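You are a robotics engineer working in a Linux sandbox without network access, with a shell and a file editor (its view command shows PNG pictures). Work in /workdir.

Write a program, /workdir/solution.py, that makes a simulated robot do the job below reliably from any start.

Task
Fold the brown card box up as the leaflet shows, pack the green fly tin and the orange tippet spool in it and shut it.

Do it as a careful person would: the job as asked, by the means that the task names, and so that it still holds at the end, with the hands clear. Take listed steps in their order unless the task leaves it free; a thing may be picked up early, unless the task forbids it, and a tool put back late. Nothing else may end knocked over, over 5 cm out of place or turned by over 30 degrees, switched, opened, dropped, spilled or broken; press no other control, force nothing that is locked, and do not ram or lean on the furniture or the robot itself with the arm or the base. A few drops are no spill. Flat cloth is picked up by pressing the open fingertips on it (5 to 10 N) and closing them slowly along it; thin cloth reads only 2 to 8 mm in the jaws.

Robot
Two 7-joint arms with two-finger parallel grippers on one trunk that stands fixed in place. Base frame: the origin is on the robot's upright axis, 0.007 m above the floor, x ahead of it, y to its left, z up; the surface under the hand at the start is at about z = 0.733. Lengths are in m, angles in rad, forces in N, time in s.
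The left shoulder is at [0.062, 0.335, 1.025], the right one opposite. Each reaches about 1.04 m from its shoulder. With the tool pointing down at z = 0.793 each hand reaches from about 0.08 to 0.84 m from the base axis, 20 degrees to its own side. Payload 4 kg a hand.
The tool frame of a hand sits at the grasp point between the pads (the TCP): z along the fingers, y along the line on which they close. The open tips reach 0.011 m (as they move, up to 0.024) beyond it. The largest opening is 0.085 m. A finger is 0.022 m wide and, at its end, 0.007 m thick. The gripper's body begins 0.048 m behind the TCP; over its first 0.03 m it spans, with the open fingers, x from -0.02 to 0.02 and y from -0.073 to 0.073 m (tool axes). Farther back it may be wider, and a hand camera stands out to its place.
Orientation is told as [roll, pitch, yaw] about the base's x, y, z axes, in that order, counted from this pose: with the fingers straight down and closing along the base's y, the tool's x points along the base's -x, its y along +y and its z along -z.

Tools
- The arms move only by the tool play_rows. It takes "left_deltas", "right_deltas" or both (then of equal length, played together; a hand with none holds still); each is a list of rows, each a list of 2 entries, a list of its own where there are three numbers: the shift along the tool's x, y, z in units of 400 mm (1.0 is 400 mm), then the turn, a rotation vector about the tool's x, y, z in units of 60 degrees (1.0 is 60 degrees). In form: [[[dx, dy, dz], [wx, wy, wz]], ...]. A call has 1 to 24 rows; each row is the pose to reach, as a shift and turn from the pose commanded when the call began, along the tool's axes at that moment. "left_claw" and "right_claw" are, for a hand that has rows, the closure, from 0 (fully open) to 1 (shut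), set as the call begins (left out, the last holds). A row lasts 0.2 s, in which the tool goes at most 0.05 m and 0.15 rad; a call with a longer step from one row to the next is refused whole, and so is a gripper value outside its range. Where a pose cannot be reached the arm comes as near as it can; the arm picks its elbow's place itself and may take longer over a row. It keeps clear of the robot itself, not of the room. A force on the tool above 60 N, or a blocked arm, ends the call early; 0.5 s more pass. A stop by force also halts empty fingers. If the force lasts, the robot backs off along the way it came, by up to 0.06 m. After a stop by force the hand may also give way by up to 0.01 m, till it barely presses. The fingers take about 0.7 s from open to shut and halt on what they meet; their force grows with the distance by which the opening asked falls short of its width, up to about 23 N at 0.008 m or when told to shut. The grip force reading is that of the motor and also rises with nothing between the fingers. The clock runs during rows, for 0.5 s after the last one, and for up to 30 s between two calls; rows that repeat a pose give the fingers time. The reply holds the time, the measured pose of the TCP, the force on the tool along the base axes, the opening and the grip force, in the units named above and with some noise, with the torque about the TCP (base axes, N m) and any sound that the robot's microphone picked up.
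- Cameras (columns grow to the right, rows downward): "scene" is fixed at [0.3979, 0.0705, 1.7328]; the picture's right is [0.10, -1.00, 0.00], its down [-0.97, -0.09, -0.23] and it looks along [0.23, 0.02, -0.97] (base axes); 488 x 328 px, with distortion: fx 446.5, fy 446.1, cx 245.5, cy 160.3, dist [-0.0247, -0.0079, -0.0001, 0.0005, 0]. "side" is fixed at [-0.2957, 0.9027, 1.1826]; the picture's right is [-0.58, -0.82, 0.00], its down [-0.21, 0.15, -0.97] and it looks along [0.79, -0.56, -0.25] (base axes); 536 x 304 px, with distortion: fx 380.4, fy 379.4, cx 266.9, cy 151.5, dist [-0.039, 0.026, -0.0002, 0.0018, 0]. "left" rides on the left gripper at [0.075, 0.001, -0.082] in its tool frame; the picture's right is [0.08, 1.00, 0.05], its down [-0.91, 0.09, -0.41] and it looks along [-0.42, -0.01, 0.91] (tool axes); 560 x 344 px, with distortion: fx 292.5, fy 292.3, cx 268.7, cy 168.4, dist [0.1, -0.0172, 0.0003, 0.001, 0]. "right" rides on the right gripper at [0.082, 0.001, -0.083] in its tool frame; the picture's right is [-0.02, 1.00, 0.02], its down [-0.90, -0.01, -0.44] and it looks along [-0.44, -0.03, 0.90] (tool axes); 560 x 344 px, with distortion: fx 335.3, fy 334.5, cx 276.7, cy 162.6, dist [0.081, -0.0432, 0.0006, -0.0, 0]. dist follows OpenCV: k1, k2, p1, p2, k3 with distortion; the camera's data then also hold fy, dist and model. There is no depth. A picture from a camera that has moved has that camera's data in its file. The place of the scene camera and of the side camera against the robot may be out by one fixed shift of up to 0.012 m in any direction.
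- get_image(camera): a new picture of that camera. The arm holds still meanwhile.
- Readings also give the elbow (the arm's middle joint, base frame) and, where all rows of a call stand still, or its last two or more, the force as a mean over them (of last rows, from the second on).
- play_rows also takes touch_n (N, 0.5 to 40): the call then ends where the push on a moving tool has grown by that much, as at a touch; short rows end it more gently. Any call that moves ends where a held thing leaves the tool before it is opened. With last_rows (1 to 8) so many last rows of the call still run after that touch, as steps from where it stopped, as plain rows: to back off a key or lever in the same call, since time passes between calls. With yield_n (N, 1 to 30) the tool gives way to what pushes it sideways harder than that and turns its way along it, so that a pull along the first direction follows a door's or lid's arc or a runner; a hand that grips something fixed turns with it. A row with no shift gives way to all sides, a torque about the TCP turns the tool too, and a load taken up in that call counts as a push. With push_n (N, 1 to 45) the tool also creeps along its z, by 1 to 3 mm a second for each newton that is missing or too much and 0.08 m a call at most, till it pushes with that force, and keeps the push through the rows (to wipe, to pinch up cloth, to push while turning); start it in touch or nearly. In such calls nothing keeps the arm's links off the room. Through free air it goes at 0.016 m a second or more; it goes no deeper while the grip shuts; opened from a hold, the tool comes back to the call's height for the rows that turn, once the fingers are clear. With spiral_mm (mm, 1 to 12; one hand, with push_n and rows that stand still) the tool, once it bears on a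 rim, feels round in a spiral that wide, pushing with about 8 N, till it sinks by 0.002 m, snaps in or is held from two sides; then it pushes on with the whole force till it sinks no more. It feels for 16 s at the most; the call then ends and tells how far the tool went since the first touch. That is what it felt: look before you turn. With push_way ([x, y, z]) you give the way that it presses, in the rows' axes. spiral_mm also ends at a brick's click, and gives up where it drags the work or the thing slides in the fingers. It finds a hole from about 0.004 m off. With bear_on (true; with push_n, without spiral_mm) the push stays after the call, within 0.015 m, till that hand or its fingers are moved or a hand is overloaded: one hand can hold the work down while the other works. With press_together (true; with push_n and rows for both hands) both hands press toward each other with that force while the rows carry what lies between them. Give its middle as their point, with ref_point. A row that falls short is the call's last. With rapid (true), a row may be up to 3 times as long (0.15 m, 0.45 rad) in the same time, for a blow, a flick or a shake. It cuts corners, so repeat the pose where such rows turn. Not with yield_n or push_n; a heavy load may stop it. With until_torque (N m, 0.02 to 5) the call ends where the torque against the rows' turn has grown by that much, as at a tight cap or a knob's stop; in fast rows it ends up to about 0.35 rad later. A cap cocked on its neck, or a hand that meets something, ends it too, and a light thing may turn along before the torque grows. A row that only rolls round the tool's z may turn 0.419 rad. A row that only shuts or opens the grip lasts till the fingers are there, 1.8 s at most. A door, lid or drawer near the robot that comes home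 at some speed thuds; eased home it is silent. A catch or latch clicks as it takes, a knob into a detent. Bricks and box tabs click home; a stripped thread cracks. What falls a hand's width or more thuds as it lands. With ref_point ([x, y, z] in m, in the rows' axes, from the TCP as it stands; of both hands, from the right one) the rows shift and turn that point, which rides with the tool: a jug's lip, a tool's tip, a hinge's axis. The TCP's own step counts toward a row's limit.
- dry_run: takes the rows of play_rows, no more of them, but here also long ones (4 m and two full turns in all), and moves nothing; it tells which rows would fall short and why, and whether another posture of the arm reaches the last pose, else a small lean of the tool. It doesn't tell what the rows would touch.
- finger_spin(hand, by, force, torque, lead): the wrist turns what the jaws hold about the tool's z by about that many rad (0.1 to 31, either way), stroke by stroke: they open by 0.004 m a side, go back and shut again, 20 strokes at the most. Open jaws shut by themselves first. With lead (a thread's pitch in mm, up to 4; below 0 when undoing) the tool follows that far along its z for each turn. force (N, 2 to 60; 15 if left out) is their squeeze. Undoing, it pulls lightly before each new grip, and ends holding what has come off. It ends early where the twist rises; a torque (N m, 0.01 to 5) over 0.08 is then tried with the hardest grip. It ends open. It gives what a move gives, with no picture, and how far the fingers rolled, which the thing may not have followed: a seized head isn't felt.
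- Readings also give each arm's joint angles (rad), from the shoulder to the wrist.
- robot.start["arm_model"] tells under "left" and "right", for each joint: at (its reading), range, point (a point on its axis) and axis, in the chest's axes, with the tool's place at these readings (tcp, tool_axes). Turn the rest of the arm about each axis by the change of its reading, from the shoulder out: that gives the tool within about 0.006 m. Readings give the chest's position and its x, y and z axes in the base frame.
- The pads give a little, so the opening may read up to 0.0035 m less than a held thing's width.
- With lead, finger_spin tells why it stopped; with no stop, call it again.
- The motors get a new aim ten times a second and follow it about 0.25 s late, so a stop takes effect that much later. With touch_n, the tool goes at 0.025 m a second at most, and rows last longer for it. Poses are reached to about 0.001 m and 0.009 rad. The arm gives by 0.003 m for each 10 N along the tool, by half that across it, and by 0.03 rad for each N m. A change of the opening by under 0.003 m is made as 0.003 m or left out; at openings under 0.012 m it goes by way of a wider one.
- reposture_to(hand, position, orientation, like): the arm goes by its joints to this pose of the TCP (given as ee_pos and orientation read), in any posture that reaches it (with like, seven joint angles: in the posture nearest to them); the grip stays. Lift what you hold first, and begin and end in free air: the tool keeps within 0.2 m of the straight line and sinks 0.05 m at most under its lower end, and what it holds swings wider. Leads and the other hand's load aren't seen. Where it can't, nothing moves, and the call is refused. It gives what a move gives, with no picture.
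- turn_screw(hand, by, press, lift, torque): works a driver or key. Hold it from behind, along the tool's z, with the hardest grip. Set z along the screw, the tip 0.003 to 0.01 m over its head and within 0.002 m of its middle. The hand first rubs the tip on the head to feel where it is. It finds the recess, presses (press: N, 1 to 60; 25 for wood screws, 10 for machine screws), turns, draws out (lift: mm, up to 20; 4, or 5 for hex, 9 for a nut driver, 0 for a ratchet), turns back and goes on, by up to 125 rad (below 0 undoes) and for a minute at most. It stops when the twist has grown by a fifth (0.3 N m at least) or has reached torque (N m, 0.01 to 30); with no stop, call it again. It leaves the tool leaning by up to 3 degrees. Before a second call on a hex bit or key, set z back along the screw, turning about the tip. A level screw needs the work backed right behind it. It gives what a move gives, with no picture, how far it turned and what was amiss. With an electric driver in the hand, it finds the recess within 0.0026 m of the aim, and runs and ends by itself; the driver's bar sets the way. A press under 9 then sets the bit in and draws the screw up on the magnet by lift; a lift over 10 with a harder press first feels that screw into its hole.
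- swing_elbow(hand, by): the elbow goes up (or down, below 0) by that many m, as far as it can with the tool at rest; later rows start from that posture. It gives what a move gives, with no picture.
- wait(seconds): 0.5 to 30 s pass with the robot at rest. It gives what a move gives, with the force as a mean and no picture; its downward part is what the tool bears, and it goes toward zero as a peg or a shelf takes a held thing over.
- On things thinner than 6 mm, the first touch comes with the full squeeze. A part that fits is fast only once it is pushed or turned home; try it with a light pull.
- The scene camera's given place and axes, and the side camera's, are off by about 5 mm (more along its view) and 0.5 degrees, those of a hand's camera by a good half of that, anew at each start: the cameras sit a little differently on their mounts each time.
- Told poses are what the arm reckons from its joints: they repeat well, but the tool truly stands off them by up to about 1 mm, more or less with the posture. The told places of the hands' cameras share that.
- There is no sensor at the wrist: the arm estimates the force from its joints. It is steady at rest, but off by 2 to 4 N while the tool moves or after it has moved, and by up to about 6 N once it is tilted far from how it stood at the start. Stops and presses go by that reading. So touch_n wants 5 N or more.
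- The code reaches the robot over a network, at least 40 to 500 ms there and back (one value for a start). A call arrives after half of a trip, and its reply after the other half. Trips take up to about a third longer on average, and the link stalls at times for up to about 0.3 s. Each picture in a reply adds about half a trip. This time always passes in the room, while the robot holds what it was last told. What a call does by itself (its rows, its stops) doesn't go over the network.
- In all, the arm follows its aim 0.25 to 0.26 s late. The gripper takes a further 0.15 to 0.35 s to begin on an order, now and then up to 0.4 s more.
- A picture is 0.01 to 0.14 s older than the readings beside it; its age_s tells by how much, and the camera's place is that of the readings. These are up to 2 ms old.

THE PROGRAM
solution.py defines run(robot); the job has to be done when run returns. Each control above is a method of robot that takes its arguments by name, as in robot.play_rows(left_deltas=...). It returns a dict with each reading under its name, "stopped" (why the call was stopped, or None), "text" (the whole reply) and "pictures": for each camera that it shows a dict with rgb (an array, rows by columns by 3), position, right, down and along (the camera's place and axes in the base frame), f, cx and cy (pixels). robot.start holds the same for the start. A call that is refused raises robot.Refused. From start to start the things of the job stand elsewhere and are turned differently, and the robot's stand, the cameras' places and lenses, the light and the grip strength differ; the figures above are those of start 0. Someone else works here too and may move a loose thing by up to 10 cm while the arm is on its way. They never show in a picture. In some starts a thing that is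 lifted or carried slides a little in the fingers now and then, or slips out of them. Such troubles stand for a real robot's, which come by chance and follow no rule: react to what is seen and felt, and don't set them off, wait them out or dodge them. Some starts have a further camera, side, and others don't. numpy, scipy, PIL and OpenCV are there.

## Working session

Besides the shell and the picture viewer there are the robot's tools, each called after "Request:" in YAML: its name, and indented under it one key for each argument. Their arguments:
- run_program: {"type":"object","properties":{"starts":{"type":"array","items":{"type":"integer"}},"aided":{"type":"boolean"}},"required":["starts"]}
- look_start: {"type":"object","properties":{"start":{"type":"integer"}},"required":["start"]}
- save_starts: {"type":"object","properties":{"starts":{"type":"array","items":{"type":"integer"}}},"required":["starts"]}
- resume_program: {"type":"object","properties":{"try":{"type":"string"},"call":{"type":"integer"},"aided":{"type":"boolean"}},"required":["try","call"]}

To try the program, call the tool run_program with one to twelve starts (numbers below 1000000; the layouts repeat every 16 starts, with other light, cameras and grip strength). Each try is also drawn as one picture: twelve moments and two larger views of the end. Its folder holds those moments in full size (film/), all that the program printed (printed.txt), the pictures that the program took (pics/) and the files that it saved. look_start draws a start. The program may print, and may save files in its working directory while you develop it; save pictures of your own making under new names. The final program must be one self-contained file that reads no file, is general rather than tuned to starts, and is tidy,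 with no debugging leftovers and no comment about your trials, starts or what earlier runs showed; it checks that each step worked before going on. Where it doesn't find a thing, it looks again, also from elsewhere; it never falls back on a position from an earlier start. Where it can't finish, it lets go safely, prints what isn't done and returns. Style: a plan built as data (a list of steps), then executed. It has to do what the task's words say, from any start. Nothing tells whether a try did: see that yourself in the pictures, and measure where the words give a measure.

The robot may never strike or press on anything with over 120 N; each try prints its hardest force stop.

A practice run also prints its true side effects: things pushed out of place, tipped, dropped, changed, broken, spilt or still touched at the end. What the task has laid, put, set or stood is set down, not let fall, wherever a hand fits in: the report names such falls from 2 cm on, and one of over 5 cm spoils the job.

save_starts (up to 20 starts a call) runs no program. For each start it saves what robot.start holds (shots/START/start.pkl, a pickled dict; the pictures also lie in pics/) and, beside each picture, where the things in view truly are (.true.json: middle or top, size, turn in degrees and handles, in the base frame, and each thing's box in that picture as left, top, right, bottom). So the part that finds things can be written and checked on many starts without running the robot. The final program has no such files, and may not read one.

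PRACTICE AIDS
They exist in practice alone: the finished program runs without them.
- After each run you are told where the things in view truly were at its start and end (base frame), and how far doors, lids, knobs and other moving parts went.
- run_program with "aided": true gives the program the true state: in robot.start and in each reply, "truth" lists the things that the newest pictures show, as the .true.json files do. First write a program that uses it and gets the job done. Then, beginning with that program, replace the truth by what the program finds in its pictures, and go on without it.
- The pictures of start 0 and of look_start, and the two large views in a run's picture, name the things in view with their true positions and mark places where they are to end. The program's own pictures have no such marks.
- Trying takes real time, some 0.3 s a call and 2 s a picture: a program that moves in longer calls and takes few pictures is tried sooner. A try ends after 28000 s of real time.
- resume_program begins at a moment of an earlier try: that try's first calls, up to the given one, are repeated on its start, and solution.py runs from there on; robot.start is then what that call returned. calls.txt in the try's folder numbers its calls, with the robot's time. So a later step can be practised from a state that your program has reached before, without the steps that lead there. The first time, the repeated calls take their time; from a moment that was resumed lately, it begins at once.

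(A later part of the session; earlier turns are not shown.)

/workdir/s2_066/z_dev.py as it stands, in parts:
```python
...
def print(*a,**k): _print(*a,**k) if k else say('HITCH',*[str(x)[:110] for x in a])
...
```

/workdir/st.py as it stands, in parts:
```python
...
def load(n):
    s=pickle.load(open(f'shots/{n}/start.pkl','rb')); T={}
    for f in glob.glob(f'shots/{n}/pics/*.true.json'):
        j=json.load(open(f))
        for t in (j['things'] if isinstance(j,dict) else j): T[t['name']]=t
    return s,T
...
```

View /tmp/m69.png

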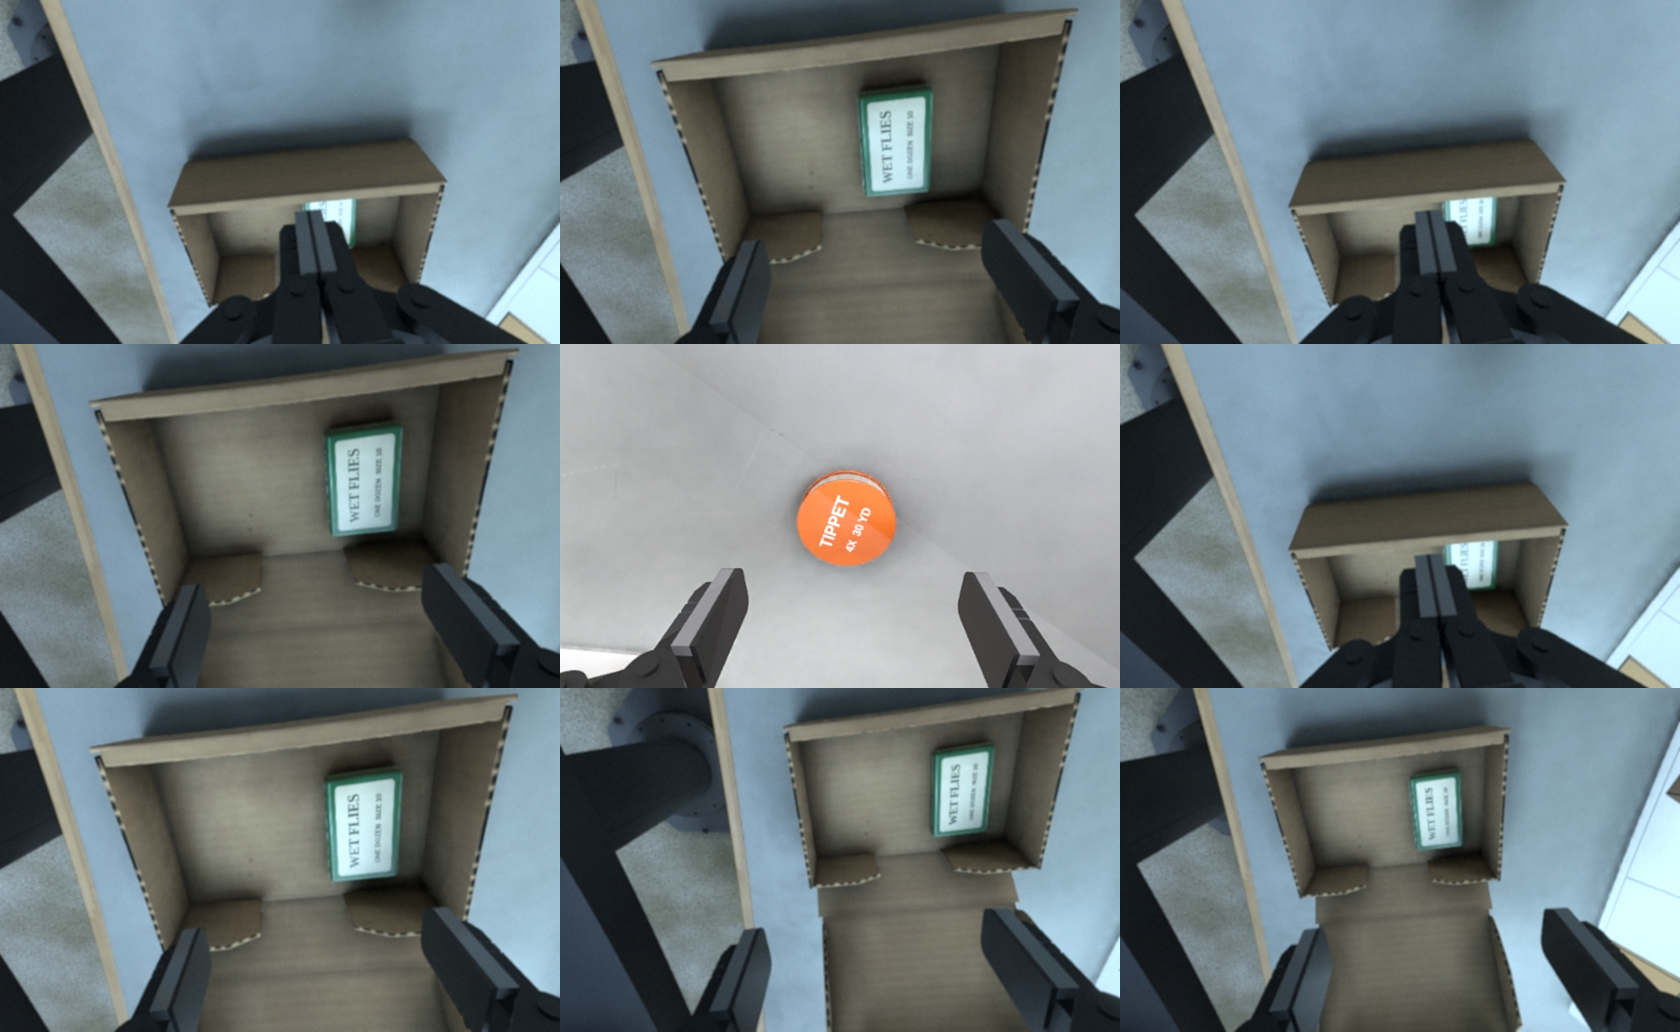

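```bash
cd /workdir && cat s2/g_job.py
```

```text
# ---------------------------------------------------------------- the job

TABLE_GUESS = 0.74
PRESSED_TIP_HEIGHT = 6.4
HAND_CAMERA_SLACK = vec(2, 2, 2, 0.25, 0.25, 0.25, 1)
CAMERA_SLACK = {"left": HAND_CAMERA_SLACK, "right": HAND_CAMERA_SLACK, "scene": vec(8, 8, 10, 0.6, 0.6, 0.6, 1)}
VIEWPOINTS = {"tray": [(-100, 120, 10), (100, 120, 10)], "ends": [(-100, 120, 10), (190, 120, 10)],
              "lid": [(-100, 120, 10), (240, 120, 10)], "open": [(-100, 120, 10), (130, 205, 10)],
              "shut": [(-110, 130, 35), (110, 130, 35)]}


def on_back(angle, along, off=-CARD / 2):
    """(y, z) of a point so far along the straight back wall and lid at this angle, and so far off their middle."""
    return 64 + along * cos(angle) - off * sin(angle), CARD / 2 + along * sin(angle) + off * cos(angle)


class Job(Hands):
    """What is known of the box and the things, and the ways to look at them and work on them."""

    def __init__(self, robot):
        super().__init__(robot, Frame(vec(0.5, 0, TABLE_GUESS), -90))
        self.robot = robot
        self.fixes = {camera: np.zeros(7) for camera in CAMERA_SLACK}
        self.angles = dict.fromkeys(PANELS, 0.0)
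        self.seen, self.edge, self.obstacles, self.work_place = {}, None, None, None
        self.surveyed, self.placed, self.held = False, False, None

    # Looking

    def view(self, camera):
        picture = self.robot.get_image(camera=camera)["pictures"][camera]
        return View(camera, picture, self.fixes[camera], self.arms.balls())

    def adopt(self, box):
        self.frame, self.angles = box.frame, box.angles

    def clear_view(self):
        """Takes both arms out to the sides, high over the table."""
        for hand, side in HANDS.items():
            place = vec(0.45 - 0.06 * self.attempt, side * (0.48 + 0.05 * self.attempt), self.frame.origin[2] + 0.3)
            self.arms.reposture(hand, (place, axes_from(vec(0, -0.1 * side, -1), vec(0, side, 0))))
        return self.view("scene")

    def overviews(self):
        """Pictures of the whole table, from overhead and from each hand high over its side, in changing order."""
        scene = self.clear_view()
        if self.attempt < 2:
            yield scene
        for aside, (hand, side) in product((0.55, 0.32), HANDS.items()):
            place = vec(0.55, side * (aside - 0.04 * self.attempt), self.frame.origin[2] + 0.3)
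            self.arms.reposture(hand, (place, axes_from(vec(0, 0.15 * side, -1), vec(0, side, 0))))
            yield self.view(hand)
        yield scene

    def stand_back(self, viewpoint):
        """Lifts both hands to where their cameras see the box from its two ends."""
        rise, across = {}, {}
        for end, (y, z, lean) in zip((FRONT, BACK), VIEWPOINTS[viewpoint]):
            here, attitude = self.aimed(end)
            retreat = attitude[:, 2] / attitude[2, 2] * [1, 0.6, 1]
            rise[end] = [Leg(here + retreat * max(z - 20 - here[2], 0), attitude, 200)]
            across[end] = [Leg(vec(0, y, z), leaning(end, lean), 240)]
        try:
            self.move({end: rise[end] + across[end] for end in rise}, {FRONT: 0, BACK: 0})
        except Hitch:
            self.move(across)
        for hand in sorted(self.arms.adrift):
            self.arms.reposture(hand, self.arms.aim[hand])

    def look(self, viewpoint, expected):
        """Finds the box anew, and the angles of the panels that were worked on; if need be from overhead first."""
        box = Box(self.frame, self.angles).folded(expected)
        for lost, enough in ((False, 0.85), (True, 0.77)):
            if lost:
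                scene = self.clear_view()
                box = fit_box(search_table(box, scene, range(-45, 46, 3)), [scene], {})
                self.frame = box.frame
            self.stand_back(viewpoint)
            views = [self.view(hand) for hand in HANDS]
            for view in views:
                view.keep_to_table(self.edge)
            found = track_box(box, views, list(expected))
            if outline_share(found, views) > enough:
                return self.adopt(found)
        raise Hitch("the box is not in sight")

    def folded(self, viewpoint, limits):
        """Whether these panels stand within these angles."""
        self.look(viewpoint, {name: np.mean(span) for name, span in limits.items()})
        return all(low <= self.angles[name] <= high for name, (low, high) in limits.items())

    def locked(self):
        """Whether the front stands as a double wall whose tabs were heard to click."""
        upright = self.folded("ends", {"front wall": (74, 104), "inner wall": (60, 120), "wall top": (60, 120)})
        if upright:
            self.angles.update(dict.fromkeys(families(["front wall", "near side", "far side"]), 89.0))
        return upright and self.arms.clicks > 0

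    def is_shut(self):
        """Whether the lid lies flush, as it does only while its tucked flap holds it."""
        tucked = self.angles["flap"] > 80
        return self.folded("shut" if tucked else "open", {"back wall": (78, 98), "lid": (84, 100)}) and tucked

    def survey(self):
        """Finds the blank, feels the table's height and sets the cameras right against the blank's outline."""
        self.fixes = {camera: np.zeros(7) for camera in CAMERA_SLACK}
        scene = self.clear_view()
        box = fit_box(search_table(Box(self.frame, {}), scene, range(0, 360, 3)), [scene], {})
        if outline_share(box, [scene]) < 0.6:
            raise Hitch("the blank is not in sight")
        middle = box.frame.place((0, 50, 0))
        middle[0] = min(middle[0], 0.56)
        self.frame = Frame(middle, 90 * np.sign(box.frame.axes[1, 1]))

        def views_from(near, apart, height, turn, lean):
            ways = {end: vec(sin(turn), end * cos(turn), 0) for end in (FRONT, BACK)}
            self.move({end: self.over(end, vec(near, end * apart, height), axes_from(-UP - way * tan(lean), way))
                       for end, way in ways.items()}, {FRONT: 0, BACK: 0})
            return [self.view(hand) for hand in HANDS]

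        views = views_from(60, 150, 150, 28, 0) + views_from(0, 180, 150, 5, -12) + views_from(-20, 130, 130, -35, 12)
        box = fit_box(box, views, {}, 10, (40, 30, 20, 12, 8, 5))
        self.frame = Frame(vec(*middle[:2], box.frame.origin[2]), self.frame.heading)
        self.go(BACK, *self.pressing(BACK, self.frame.local(box.frame.place((0, 30, 0)))))
        if self.force(BACK)[2] < 5:
            raise Hitch("the table is not where it was seen")
        height = self.frame.place(self.tip(BACK) - PRESSED_TIP_HEIGHT * UP)[2]
        self.go(BACK, *self.letting_go(BACK))
        box = Box(Frame(vec(*box.frame.origin[:2], height), box.frame.heading), {})
        self.adopt(fit_box(box, views + [scene], CAMERA_SLACK, 0, (16, 12, 8, 6, 5, 4, 4)))
        self.edge = table_edge(scene, height)
        self.seen = {name: first_sighting([scene] + views, name, height) for name in THINGS}
        self.obstacles = clutter(scene, Box(self.frame, {}), self.edge, self.sightings())
        self.surveyed = outline_share(Box(self.frame, {}), views) > 0.75

    def blank_found(self):
        return self.surveyed

    def sightings(self):
        return [sighting for sighting in self.seen.values() if sighting]

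    # Making room

    def lay_ready(self):
        """Chooses the place for folding, sets aside what is in the way and slides the blank there."""
        shoulders = {hand: model.shoulder for hand, model in self.arms.model.items()}
        path = work_path(self.frame, self.edge, self.obstacles, self.sightings(), shoulders)
        self.work_place = path[-1]
        for name, sighting in self.seen.items():
            if sighting and in_the_way(sighting, path):
                self.set_aside(name, path)
        self.slide(path)

    def slide(self, path):
        """Slides the box under both hands' fingertips, which go a little farther as the card lags behind them."""
        self.frame = path[-1]
        tracks = {end: self.drag_track(end, path) for end in (FRONT, BACK)}
        self.move({end: self.pressing(end, track[0], depth=8) for end, track in tracks.items()}, {FRONT: 0, BACK: 0})
        goals = {end: self.tip(end) + 1.1 * (track[-1] - track[0]) for end, track in tracks.items()}
        self.move({end: [self.shifted(end, spot - track[0], 60) for spot in track] for end, track in tracks.items()})
        self.move({end: [self.shifted(end, (goal - self.tip(end)) * [1.5, 1.5, 0], 30)] for end, goal in goals.items()})

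    def drag_track(self, end, path):
        """The way of a spot far out on this end of the blank that stays over the table and within reach."""
        def flaws(spot):
            return sum(self.edge.local(place)[0] > -45
                       or not self.reachable(end, self.frame.local(place) + 50 * UP, leaning(end, 25))
                       for place in (frame.place(spot) for frame in path[::6]))

        rows = {FRONT: (0,) if self.angles["front wall"] else (-150, -90, -30), BACK: (205, 150, 90)}[end]
        spot = min(((x, y, 0) for y in rows for x in (0, 40, -40)), key=flaws)
        return [self.frame.local(frame.place(spot)) for frame in path]

    def displacement(self):
        ends = [(0, -120, 0), (0, 230, 0)]
        return np.abs((self.work_place.local(self.frame.place(ends)) - ends) * [1, 0.7, 0]).max()

    def lies_ready(self):
        self.look("ends", {})
        self.placed = self.work_place is not None and self.displacement() < 12 + 4 * self.attempt
        return self.placed

    def keep_in_place(self):
        """Slides the box back if it has wandered off, as long as its lid lies flat to be pressed on."""
        for _ in range(2):
            if self.placed and self.angles["back wall"] < 5 and self.displacement() > 20:
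                self.slide(drag_path(self.frame, self.work_place, 0))
                self.let_go()
                self.look("ends", {})

    def set_aside(self, name, path):
        """Puts a thing down at the nearest free spot in easy reach that the blank's path leaves alone."""
        end = self.pick(name)
        sighting, shoulder = self.seen[name], self.arms.model[self.hand(end)].shoulder
        others = np.array([*self.obstacles, *(other.middle for other in self.sightings() if other is not sighting)])

        def cost(spot):
            gaps = [1000 * np.linalg.norm(others - point, axis=1).min() - radius_of(sighting)
                    for point in np.linspace(sighting.middle, spot, 6)]
            excess = vec(50 - gaps[-1], min(gaps[0], 30) - min(gaps), self.edge.local(spot)[0] + 70,
                         5 * (1000 * np.linalg.norm((spot - shoulder)[:2]) - 700))
            return (1000 * np.linalg.norm(spot - sighting.middle) + 10 * np.maximum(excess, 0).sum()
                    + 1000 * in_the_way(sighting._replace(middle=spot), path, 60))

        steps = np.arange(-0.24, 0.25, 0.02)
        spot = min((sighting.middle + vec(x, y, 0) for x in steps for y in steps), key=cost)
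        self.carry(end, self.shifted(end, self.frame.local(spot) - self.frame.local(sighting.middle), 120))
        self.set_down(end, name, 0)

    # Folding

    def hook_push(self):
        return min(16 + 3 * self.attempt, 22)

    def fold_side(self, name):
        """Folds a side so far over that it springs back to upright."""
        out = PANELS[name].out
        fold = Fold(PANELS[name].hinge + vec(0, 12, 0), out, 55.3, leaning(BACK, 20, 5.2 * out[0]), 72)
        self.hold(FRONT, vec(0, -15, 0) - 45 * out)
        if self.angles[name] < 60:
            self.lift_edge(BACK, fold, self.angles[name], 65, self.hook_push())
        else:
            astride = fold.hinge + out * fold.length * cos(self.angles[name]) + 40 * UP
            self.go(BACK, *self.over(BACK, astride, fold.attitude), opening=30)
        self.crease(BACK, fold._replace(opening=30), 147.5 + 0.5 * out[0] + 0.7 * self.attempt, 8)

    def fold_ear(self, name):
        """Sweeps the ear round while the holding hand backs its side up, then pinches it till the crease sets."""
        end, side = int(PANELS[name].out[1]), PANELS[PANELS[name].parent].out[0]
        gap = 23 - 4 * self.attempt

        def leg(inward, outward, opening, height=23, sideways=0):
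            """Places the inner finger's pad so far in from the side and out from the ear's crease."""
            tip = vec(side * (91.5 - inward + opening / 2), end * (71.6 + outward), height)
            return Leg(tip, leaning(end, 12, side * sideways), 70 if height < 50 else 150)

        self.go(end, Leg(vec(side * 60, end * 130, 100), leaning(end, 12), 240), opening=52)
        self.hold(-end, (side * 54, -end * 30), 20)
        splay = min(self.angles[name], -10)
        behind = leg(60 * sin(splay) - 26, 44 * cos(1.3 * splay), 52, sideways=-4)
        strokes = [[(44 * sin(splay) - 10, 44 * cos(1.3 * splay)), (-12, 43), (6, 42)], [(19, 36), (27, 26)],
                   [(32, 10), (34, -12), (36, -35)]]
        self.go(end, *self.over(end, behind.tip, behind.attitude, 85))
        for stroke in strokes:
            self.go(end, *[leg(*place, 52) for place in stroke])
        self.go(end, leg(gap - 2.5, -35, gap), opening=gap)
        self.arms.wait(6)
        self.go(end, *[leg(gap - 2.5, -35, gap)] * 2, leg(34, -33, 38), leg(32, -10, 38), leg(26, 10, 38),
                leg(22, 14, 38, 85), opening=38)

    def raise_front(self):
        """Lifts the inner wall's edge, grips that wall and carries the front wall up by it."""
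        def leg(y, z, lean, ahead=0, speed=60):
            return midway(FRONT, y, z, lean, speed, ahead, lengthwise)

        def carried(wall, lean):
            return leg(-64 - 58.6 * cos(wall) - 24 * sin(lean), 1.5 + 58.6 * sin(wall) + 24 * cos(lean), lean, 0, 50)

        fold = Fold(vec(0, -122, 0), vec(0, -1, 0), 56.5, lengthwise(FRONT, 5), 60)
        self.go(FRONT, leg(-160, 110, 4, 0, 200), opening=fold.opening)
        self.hold(BACK, (0, -5))
        self.hook(FRONT, fold, 0, 50, self.hook_push() - 2)
        self.go(FRONT, leg(-186, self.aimed(FRONT)[0][2], 4, -30))
        self.follow(BACK)
        self.go(FRONT, leg(-192, 30, 40, -30, 100), leg(-186, 7, 40, -30), leg(-166, 7, 40, -30))
        self.go(FRONT, *[leg(-158, 16, 40, -13)] * 4, opening=26)
        self.go(FRONT, carried(4, 42))
        self.grip_card(FRONT)
        for wall, lean in [(20, 32), (40, 22), (60, 12), (85, 4)]:
            self.go(FRONT, carried(wall, lean))
        self.arms.wait(4)
        self.go(FRONT, carried(58, 10))
        self.grip(FRONT, 46)
        self.go(FRONT, leg(-112, 125, 10, 0, 150))

    def grip_card(self, end):
        self.grip(end, 0)
        if not 1.2 < self.width(end) < 9:
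            raise Hitch("the card is not between the fingers")

    def roll_inner_wall(self):
        """Rolls the inner wall over the ears, pressing close to its crease."""
        self.go(FRONT, midway(FRONT, -180, 60, 30, 150), midway(FRONT, -145, 60, 30, 100))
        for place in [(-105, 74, 30), (-80, 84, 30), (-56, 82, 28), (-36, 74, 22)]:
            self.go(FRONT, midway(FRONT, *place, 50))
        for place in [(-47, 65, 20), (-53, 60, 18), (-55, 53, 16), (-54, 46, 14), (-51, 41, 12), (-47, 36, 8),
                      (-44, 31, 3), (-43, 25, 0)]:
            self.go(FRONT, midway(FRONT, *place, 40, -11))

    def draw_tabs(self):
        """Draws the inner wall's foot to the slots while the holding hand pulls the other way."""
        def draw(*place):
            self.move({FRONT: [midway(FRONT, *place, 40, -11)] * 2, BACK: [self.shifted(BACK, vec(0, 2, -0.5), 20)]})

        self.bear({BACK: vec(np.nan, np.nan, 40)}, 1)
        for place in [(-39, 12, -2), (-36, 5, -2), (-46, 5, -2)]:
            self.go(FRONT, midway(FRONT, *place, 40, -11))
        for place in [(-54, 6, -3), (-60, 7, -5), (-66, 9, -8), (-70, 11, -8), (-74, 12, -8)]:
            draw(*place)
        draw(self.slid(BACK)[1] - 71 - 3 * self.attempt, 12, -8)
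        self.move({FRONT: [midway(FRONT, -55, 11, -8, 40, -11), midway(FRONT, -45, 12, -2, 40, -11)],
                   BACK: [self.shifted(BACK, vec(0, -12, 8), 15)]})
        self.go(FRONT, midway(FRONT, -40, 40, 0, 80, -11), midway(FRONT, -45, 72, 5, 80, -11))

    def lock_inner_wall(self):
        """Brings the tabs into their slots and presses the wall's top till they click."""
        self.go(FRONT, midway(FRONT, -190, 120, 25, 240))
        self.hold(BACK, (0, 52))
        if self.angles["front wall"] < 74:
            self.roll_inner_wall()
        else:
            self.go(FRONT, midway(FRONT, -45, 90, 5, 150, -11), midway(FRONT, -39, 40, 0, 60, -11))
        self.draw_tabs()
        self.follow(BACK)
        for x in (0, -48, 48):
            if x == 0 or self.arms.clicks < 2:
                above = Leg(vec(x, -50, 70), leaning(FRONT, 5), 100)
                press = Leg(vec(x, -50, 43 - 4 * self.attempt), above.attitude, 15)
                self.go(FRONT, *self.over(FRONT, above.tip, above.attitude, 70), press)
                self.arms.wait(2)
                self.go(FRONT, above)

    def fold_wing(self, name):
        out = PANELS[name].out
        fold = Fold(PANELS[name].hinge + vec(0, 198, 0), out, 46, leaning(BACK, 22), 0)
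        self.go(BACK, Leg(vec(140 * out[0], 240, 90), fold.attitude, 240))
        self.hold(FRONT, (-25 * out[0], 170), 15)
        self.get_behind(BACK, fold, self.angles[name], self.hook_push())
        self.crease(BACK, fold, 165 + 4 * self.attempt, 7 + 8 * self.attempt)

    def fold_flap(self):
        """Folds the flap only a little past square, so that it keeps the spring that holds the lid shut."""
        fold = Fold(PANELS["flap"].hinge, PANELS["flap"].out, 46.2, leaning(BACK, 0), 0)
        self.go(BACK, Leg(vec(0, 290, 100), leaning(BACK, 0), 240))
        self.hold(FRONT, (0, 145), 15)
        self.get_behind(BACK, fold, self.angles["flap"], self.hook_push())
        self.crease(BACK, fold._replace(attitude=leaning(BACK, 3)), 103, 0.5)

    def raise_back(self):
        """Lifts the lid by a wing, gets under it and pushes the back wall upright."""
        slant = self.angles["near wing"] - 92

        def at_wing(angle, off=20, speed=80):
            tip = vec(87 - off * tan(slant), *on_back(angle, 124 + 0.6 * (off - 20), off))
            return Leg(tip, leaning(BACK, 33 - 1.1 * angle, -slant), speed)

        self.hold(FRONT, (-40, 0))
        if self.angles["back wall"] < 14:
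            self.go(BACK, *self.over(BACK, *at_wing(0, 60)[:2]), at_wing(0), opening=26)
            self.grip_card(BACK)
            self.go(BACK, *[at_wing(angle) for angle in (10, 20, 30, 40, 50)])
            self.arms.wait(3)
            self.go(BACK, *[at_wing(angle) for angle in (40, 30, 21)])
            self.grip(BACK, 26)
            self.go(BACK, at_wing(20, 70, 150), midway(BACK, 285, 150, 30, 200))
        self.go(BACK, *self.over(BACK, *midway(BACK, 285, 30, 35)[:2], 140), midway(BACK, 221, 15, 35, 120), opening=0)
        push = [(12, 157, 35), (22, 157, 35), (35, 157, 35), (48, 157, 35), (60, 157, 35), (72, 157, 32),
                (84, 157, 30), (87, 145, 30), (91, 90, 30)]
        legs = [midway(BACK, *on_back(angle, along), lean, 70) for angle, along, lean in push]
        self.go(BACK, *legs)
        self.arms.wait(4)
        self.go(BACK, *[leg._replace(speed=130) for leg in legs[:1:-1]], midway(BACK, 265, 90, 25, 200))

    # Packing

    def reachable(self, end, tip, attitude):
        model, pose = self.arms.model[self.hand(end)], self.pose(end, tip, attitude)
        joints, miss = model.inverse(pose, model.posture(pose))
        return miss < 0.001 and model.margin(joints) > 0.3

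    def grasp_attitude(self, end, name):
        """Square to the thing's sides and as upright as the arm's reach allows; None if it is out of reach."""
        sighting = self.seen[name]
        turn = (0, 40, -40)[self.attempt]
        way = vec(sin(turn), cos(turn), 0) if THINGS[name].round else sighting.way @ self.frame.axes
        ways = sorted([way, -way], key=lambda way: -end * way[1]) + [vec(-1, 0, 0)] * THINGS[name].round
        for lean in (0, -10, 10, -20) + (20,) * (end == FRONT):
            for way in ways:
                attitude = axes_from(-UP - way * tan(lean), way)
                if all(self.reachable(end, self.frame.local(sighting.middle) + z * UP, attitude) for z in (0, 60)):
                    return attitude
        return None

    def search(self, end, name, level):
        """Looks for a thing under the hand, if need be also from higher up and from either side."""
        self.seen[name] = find_thing(self.view(self.hand(end)), name, level)
        for shift in (vec(50, 0, 70), vec(-70, 15 * end, 20)):
            if not self.seen[name]:
                self.go(end, self.shifted(end, shift, 150))
                self.seen[name] = find_thing(self.view(self.hand(end)), name, level)
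        return self.seen[name]

    def travel_height(self):
        return 200 if self.angles["back wall"] > 10 else 110

    def draw_near(self, end, name, travel):
        """Slides a thing that lies too far out for a grip toward the shoulder, under the shut fingertips."""
        middle = self.frame.local(self.seen[name].middle)
        home = (self.frame.local(self.arms.model[self.hand(end)].shoulder) - middle) * [1, 1, 0]
        pull = 40 * unit(home)
        if np.linalg.norm(home) < 680 or self.edge.local(self.frame.place(middle + pull))[0] > -45:
            raise Hitch(f"the {name} is out of reach")
        attitude = axes_from(-UP - unit(home) * tan(30), vec(0, end, 0))
        tip = middle + THING_HEIGHT * UP - corner(attitude, -UP)
        self.go(end, *self.over(end, tip + 10 * UP, attitude, max(travel, 60)), opening=0)
        self.go(end, Leg(tip - 8 * UP, attitude, 20), Leg(tip + pull - 8 * UP, attitude, 40))
        self.go(end, *self.letting_go(end))
        self.go(end, self.shifted(end, 40 * UP, 100))
        self.seen[name] = self.seen[name]._replace(middle=self.frame.place(middle + pull))

    def get_over(self, end, name):
        """Follows a thing with the open hand till it is seen right below; gives its place and the hand's attitude."""
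        before, travel = vec(np.inf, 0, 0), self.travel_height()
        for _ in range(8):
            middle, attitude = self.frame.local(self.seen[name].middle), self.grasp_attitude(end, name)
            if attitude is None:
                self.draw_near(end, name, travel)
            elif np.linalg.norm(middle - before) < 6:
                return middle, attitude
            else:
                self.go(end, *self.over(end, middle + 60 * UP, attitude, travel), opening=85)
                if not self.search(end, name, self.frame.origin[2]):
                    break
            before, travel = middle, 0
        raise Hitch(f"the {name} is not where it was")

    def pick(self, name):
        """Takes a thing with the hand on its side, after a close look, and lifts it a little."""
        self.seen[name] = self.seen[name] or first_sighting(self.overviews(), name, self.frame.origin[2])
        if not self.seen[name]:
            raise Hitch(f"the {name} is not in sight")
        end = BACK if self.frame.local(self.seen[name].middle)[1] > 50 else FRONT
        travel = self.travel_height()
        self.go(-end, *self.over(-end, vec(0, 50 - end * 230, travel), leaning(-end, 10), travel))
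        middle, attitude = self.get_over(end, name)
        sighting = self.seen[name]
        advance = attitude[:, 2] * (tip_reach(sighting.width) - tip_reach(85))
        tip = middle + UP * (2 - corner(attitude, -UP)[2]) - advance
        self.go(end, Leg(tip + 20 * UP, attitude, 80))
        self.go(end, Leg(tip, attitude, 25), touch_n=10)
        self.grip(end, 0)
        if abs(self.width(end) - sighting.width) > 9:
            raise Hitch(f"the {name} is not in the fingers")
        self.arms.opening[self.hand(end)], self.held = self.width(end), (end, name, middle, attitude)
        self.carry(end, self.shifted(end, 10 * UP, 40))
        return end

    def carry(self, end, *legs):
        self.go(end, *legs)
        if self.width(end) < self.arms.opening[self.hand(end)] - 8:
            raise Hitch("the thing has slipped out of the fingers")

    def set_down(self, end, name, level):
        tip, attitude = self.aimed(end)
        low = vec(*tip[:2], level + 1.5 - corner(attitude, -UP)[2])
        self.carry(end, Leg(low + 8 * UP, attitude, 70), Leg(low, attitude, 20))
        self.grip(end, self.width(end) + 9)
        self.held = None
        self.seen[name] = self.seen[name]._replace(middle=self.frame.place(vec(*tip[:2], 0)))
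        self.go(end, self.shifted(end, 25 * UP, 50), self.shifted(end, 85 * UP, 150))

    def pack(self, name, across):
        """Sets a thing down on the floor, so far from the box's middle plane."""
        end = self.pick(name)
        (x, y, _), attitude = self.aimed(end)
        level = leaning(end, -np.degrees(np.arcsin(attitude[2, 0])))
        if end == BACK:
            way = [Leg(vec(-175, along, 120), leaning(BACK, 15, 12), 130) for along in (max(y - 80, 240), 50)]
        else:
            way = [Leg(vec(0.85 * x, 0.85 * y, 85), attitude, 130)]
        self.carry(end, Leg(vec(x, y, 30), attitude, 80), *way, Leg(vec(across, 5, 85), level, 130))
        self.set_down(end, name, CARD)

    def nudge_tin(self):
        """Pushes the tin toward the far side, to leave room for the spool and the fingers."""
        if not self.seen["tin"]:
            raise Hitch("the tin is not in sight")
        x, y, _ = self.frame.local(self.seen["tin"].middle)
        upright = leaning(FRONT, 0)
        start, stop = vec(x + self.seen["tin"].width / 2 + 24, y, 7), vec(-9, y, 7)
        self.grip(FRONT, 0)
        self.go(FRONT, *self.over(FRONT, start, upright))
        self.go(FRONT, Leg(stop, upright, 25), Leg(stop, upright, 25), Leg(stop + vec(8, 0, 0), upright, 40))

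    def lies_inside(self, name, low, high):
        self.look("open", {})
        self.go(FRONT, Leg(vec(0, 10, 110), leaning(FRONT, 0), 200), opening=85)
        if not self.search(FRONT, name, self.frame.origin[2] + CARD / 1000):
            return False
        x, y, _ = self.frame.local(self.seen[name].middle)
        return low <= x <= high and abs(y - 3) < 25

    # Shutting

    def shut(self):
        """One hand tips the lid over and spans its back edge; the other tucks the flap in and presses it home."""
        def pushing(y, z, speed):
            return midway(BACK, y, z, 32, speed, 50, lengthwise)

        def spanning(y, z, lean):
            return midway(BACK, y, z, lean, 40, -42.5, lengthwise)

        wall = self.angles["back wall"]
        behind = on_back(wall - 8, 157)
        self.move({FRONT: self.over(FRONT, *midway(FRONT, -76, 53, 33)[:2]) + [midway(FRONT, -65, 53, 33, 30)],
                   BACK: [pushing(260, 200, 200), pushing(260, behind[1], 200), pushing(*behind, 120)]},
                  {FRONT: 0, BACK: 85})
        self.go(BACK, *[pushing(*on_back(angle, 155), 90) for angle in np.linspace(wall, 84, 4)])
        for angle in (0, 20, 40, 55):
            along = 90 - angle / 4
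            self.go(BACK, pushing(62 - along * sin(angle) + 1.5 * cos(angle),
                                  56.7 + along * cos(angle) + 1.5 * sin(angle), 60))
        self.go(BACK, spanning(74, 52, 32), spanning(66, 51, 32))
        self.go(FRONT, midway(FRONT, -100, 55, 33, 100), midway(FRONT, -105, 120, 20, 120),
                midway(FRONT, -74, 109, 15, 100))
        tuck = [((-68, 99), (66, 51, 32)), ((-60, 92), (65, 51, 32)), ((-52, 86), (64, 50, 32)),
                ((-44, 81), (63, 49, 32)), ((-44, 73), (63, 46, 31)), ((-46, 66), (63, 44, 28)),
                ((-53, 66), (63, 43, 24)), ((-60, 66), (64, 43, 21))]
        for front, back in tuck:
            self.move({FRONT: [midway(FRONT, *front, 15, 30)], BACK: [spanning(*back)]})
        self.angles["flap"] = 88.0
        self.go(FRONT, midway(FRONT, -66, 68, 15), midway(FRONT, -66, 95, 15, 100), midway(FRONT, -35, 95, 25, 100))
        self.go(FRONT, midway(FRONT, -32, 68, 25, 25))
        self.arms.wait(8)
        self.go(BACK, spanning(75, 50, 24), spanning(190, 130, 25)._replace(speed=150))

    # Ending a step

    def put_back(self):
        """Sets what a hand still holds down where it was taken."""
        end, name, middle, attitude = self.held
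        self.held = self.seen[name] = None
        self.arms.wait(1)
        if self.width(end) > 10:
            with suppress(Hitch):
                self.go(end, *self.over(end, middle + 25 * UP, attitude, self.travel_height()))
            with suppress(Hitch):
                self.go(end, self.shifted(end, -self.tip(end)[2] * UP, 25), touch_n=8)

    def break_off(self):
        """Frees the hands after a hitch: parted fingers open and draw back while shut ones keep the card down."""
        if self.held:
            self.put_back()
        for end in (FRONT, BACK):
            attitude, opening = self.aimed(end)[1], min(self.width(end) + 22, 85)
            away = Leg(self.tip(end) - 70 * attitude[:, 2], attitude, 60)
            for _ in range(3):
                if self.width(end) > 1.2 and self.tip(end)[2] < min(away.tip[2] - 5, 130):
                    with suppress(Hitch):
                        self.grip(end, opening)
                        self.go(end, away)

    def let_go(self):
        self.move({end: self.letting_go(end) for end in (FRONT, BACK)})
```

```bash
cd /workdir && ls runs/066_start69 runs/066_start69/film; python3 - <<'E'
from PIL import Image
import json
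d='runs/066_start69/pics/'
n=['000_scene','005_scene','387_scene','370_right','377_right','390_right']
ims=[Image.open(d+x+'.png').convert('RGB') for x in n]
w=max(i.width for i in ims);h=max(i.height for i in ims)
M=Image.new('RGB',(3*w,2*h))
for k,i in enumerate(ims): M.paste(i,((k%3)*w,(k//3)*h))
M.save('/tmp/m69.png');print(M.size)
for x in ['370_right','390_right']:
    j=json.load(open(d+x+'.json')); print(x,j)
E
```

```text
runs/066_start69:
calls.txt
film
film.png
pics
printed.txt
solution.py

runs/066_start69/film:
00_0s.png
01_29s.png
02_67s.png
03_98s.png
04_123s.png
05_177s.png
06_232s.png
07_322s.png
08_399s.png
09_503s.png
10_661s.png
11_702s.png
(1680, 688)
370_right {'position': [0.5672, -0.4797, 0.9004], 'right': [-0.999, 0.0237, -0.0381], 'down': [0.0027, 0.88, 0.475], 'along': [0.0448, 0.4744, -0.8792], 'f': 296.3, 'cx': 282.2, 'cy': 174.3, 'fy': 295.5, 'dist': [0.0488, -0.0167, -0.0008, -0.0006, 0], 'model': 'radial', 'age_s': 0.054}
390_right {'position': [0.5848, -0.4332, 0.9001], 'right': [-0.7488, 0.6617, -0.0376], 'down': [0.5703, 0.6723, 0.4719], 'along': [0.3376, 0.3319, -0.8809], 'f': 296.3, 'cx': 282.2, 'cy': 174.3, 'fy': 295.5, 'dist': [0.0488, -0.0167, -0.0008, -0.0006, 0], 'model': 'radial', 'age_s': 0.039}
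```

View /tmp/m69.png

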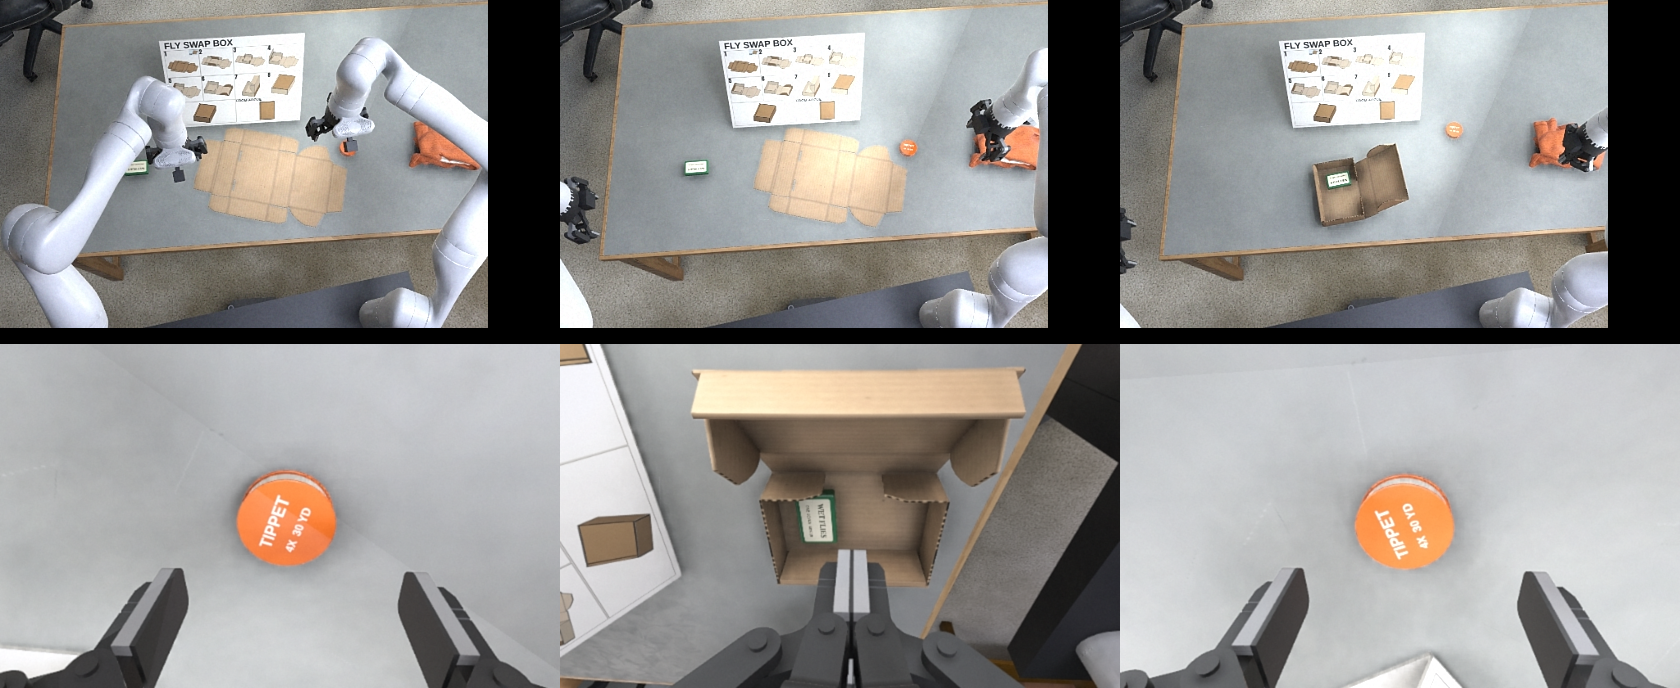

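```bash
cd /workdir && cat > ends.py <<'E'
import sys,glob,os
from PIL import Image, ImageDraw
ds=sorted(glob.glob(f'/workdir/runs/{sys.argv[1]}_*'))
W,H=420,258
M=Image.new('RGB',(4*W,H*((2*len(ds)+3)//4)))
k=0
for d in ds:
    for p in sorted(glob.glob(d+'/pics/*.png'))[-2:]:
        i=Image.open(p).convert('RGB').resize((W,H)); ImageDraw.Draw(i).text((4,4),os.path.basename(d)+' '+os.path.basename(p),fill=(255,0,0))
        M.paste(i,((k%4)*W,(k//4)*H)); k+=1
M.save('/tmp/ends.png')
E
python3 ends.py 066
```

```text
(no output)
```

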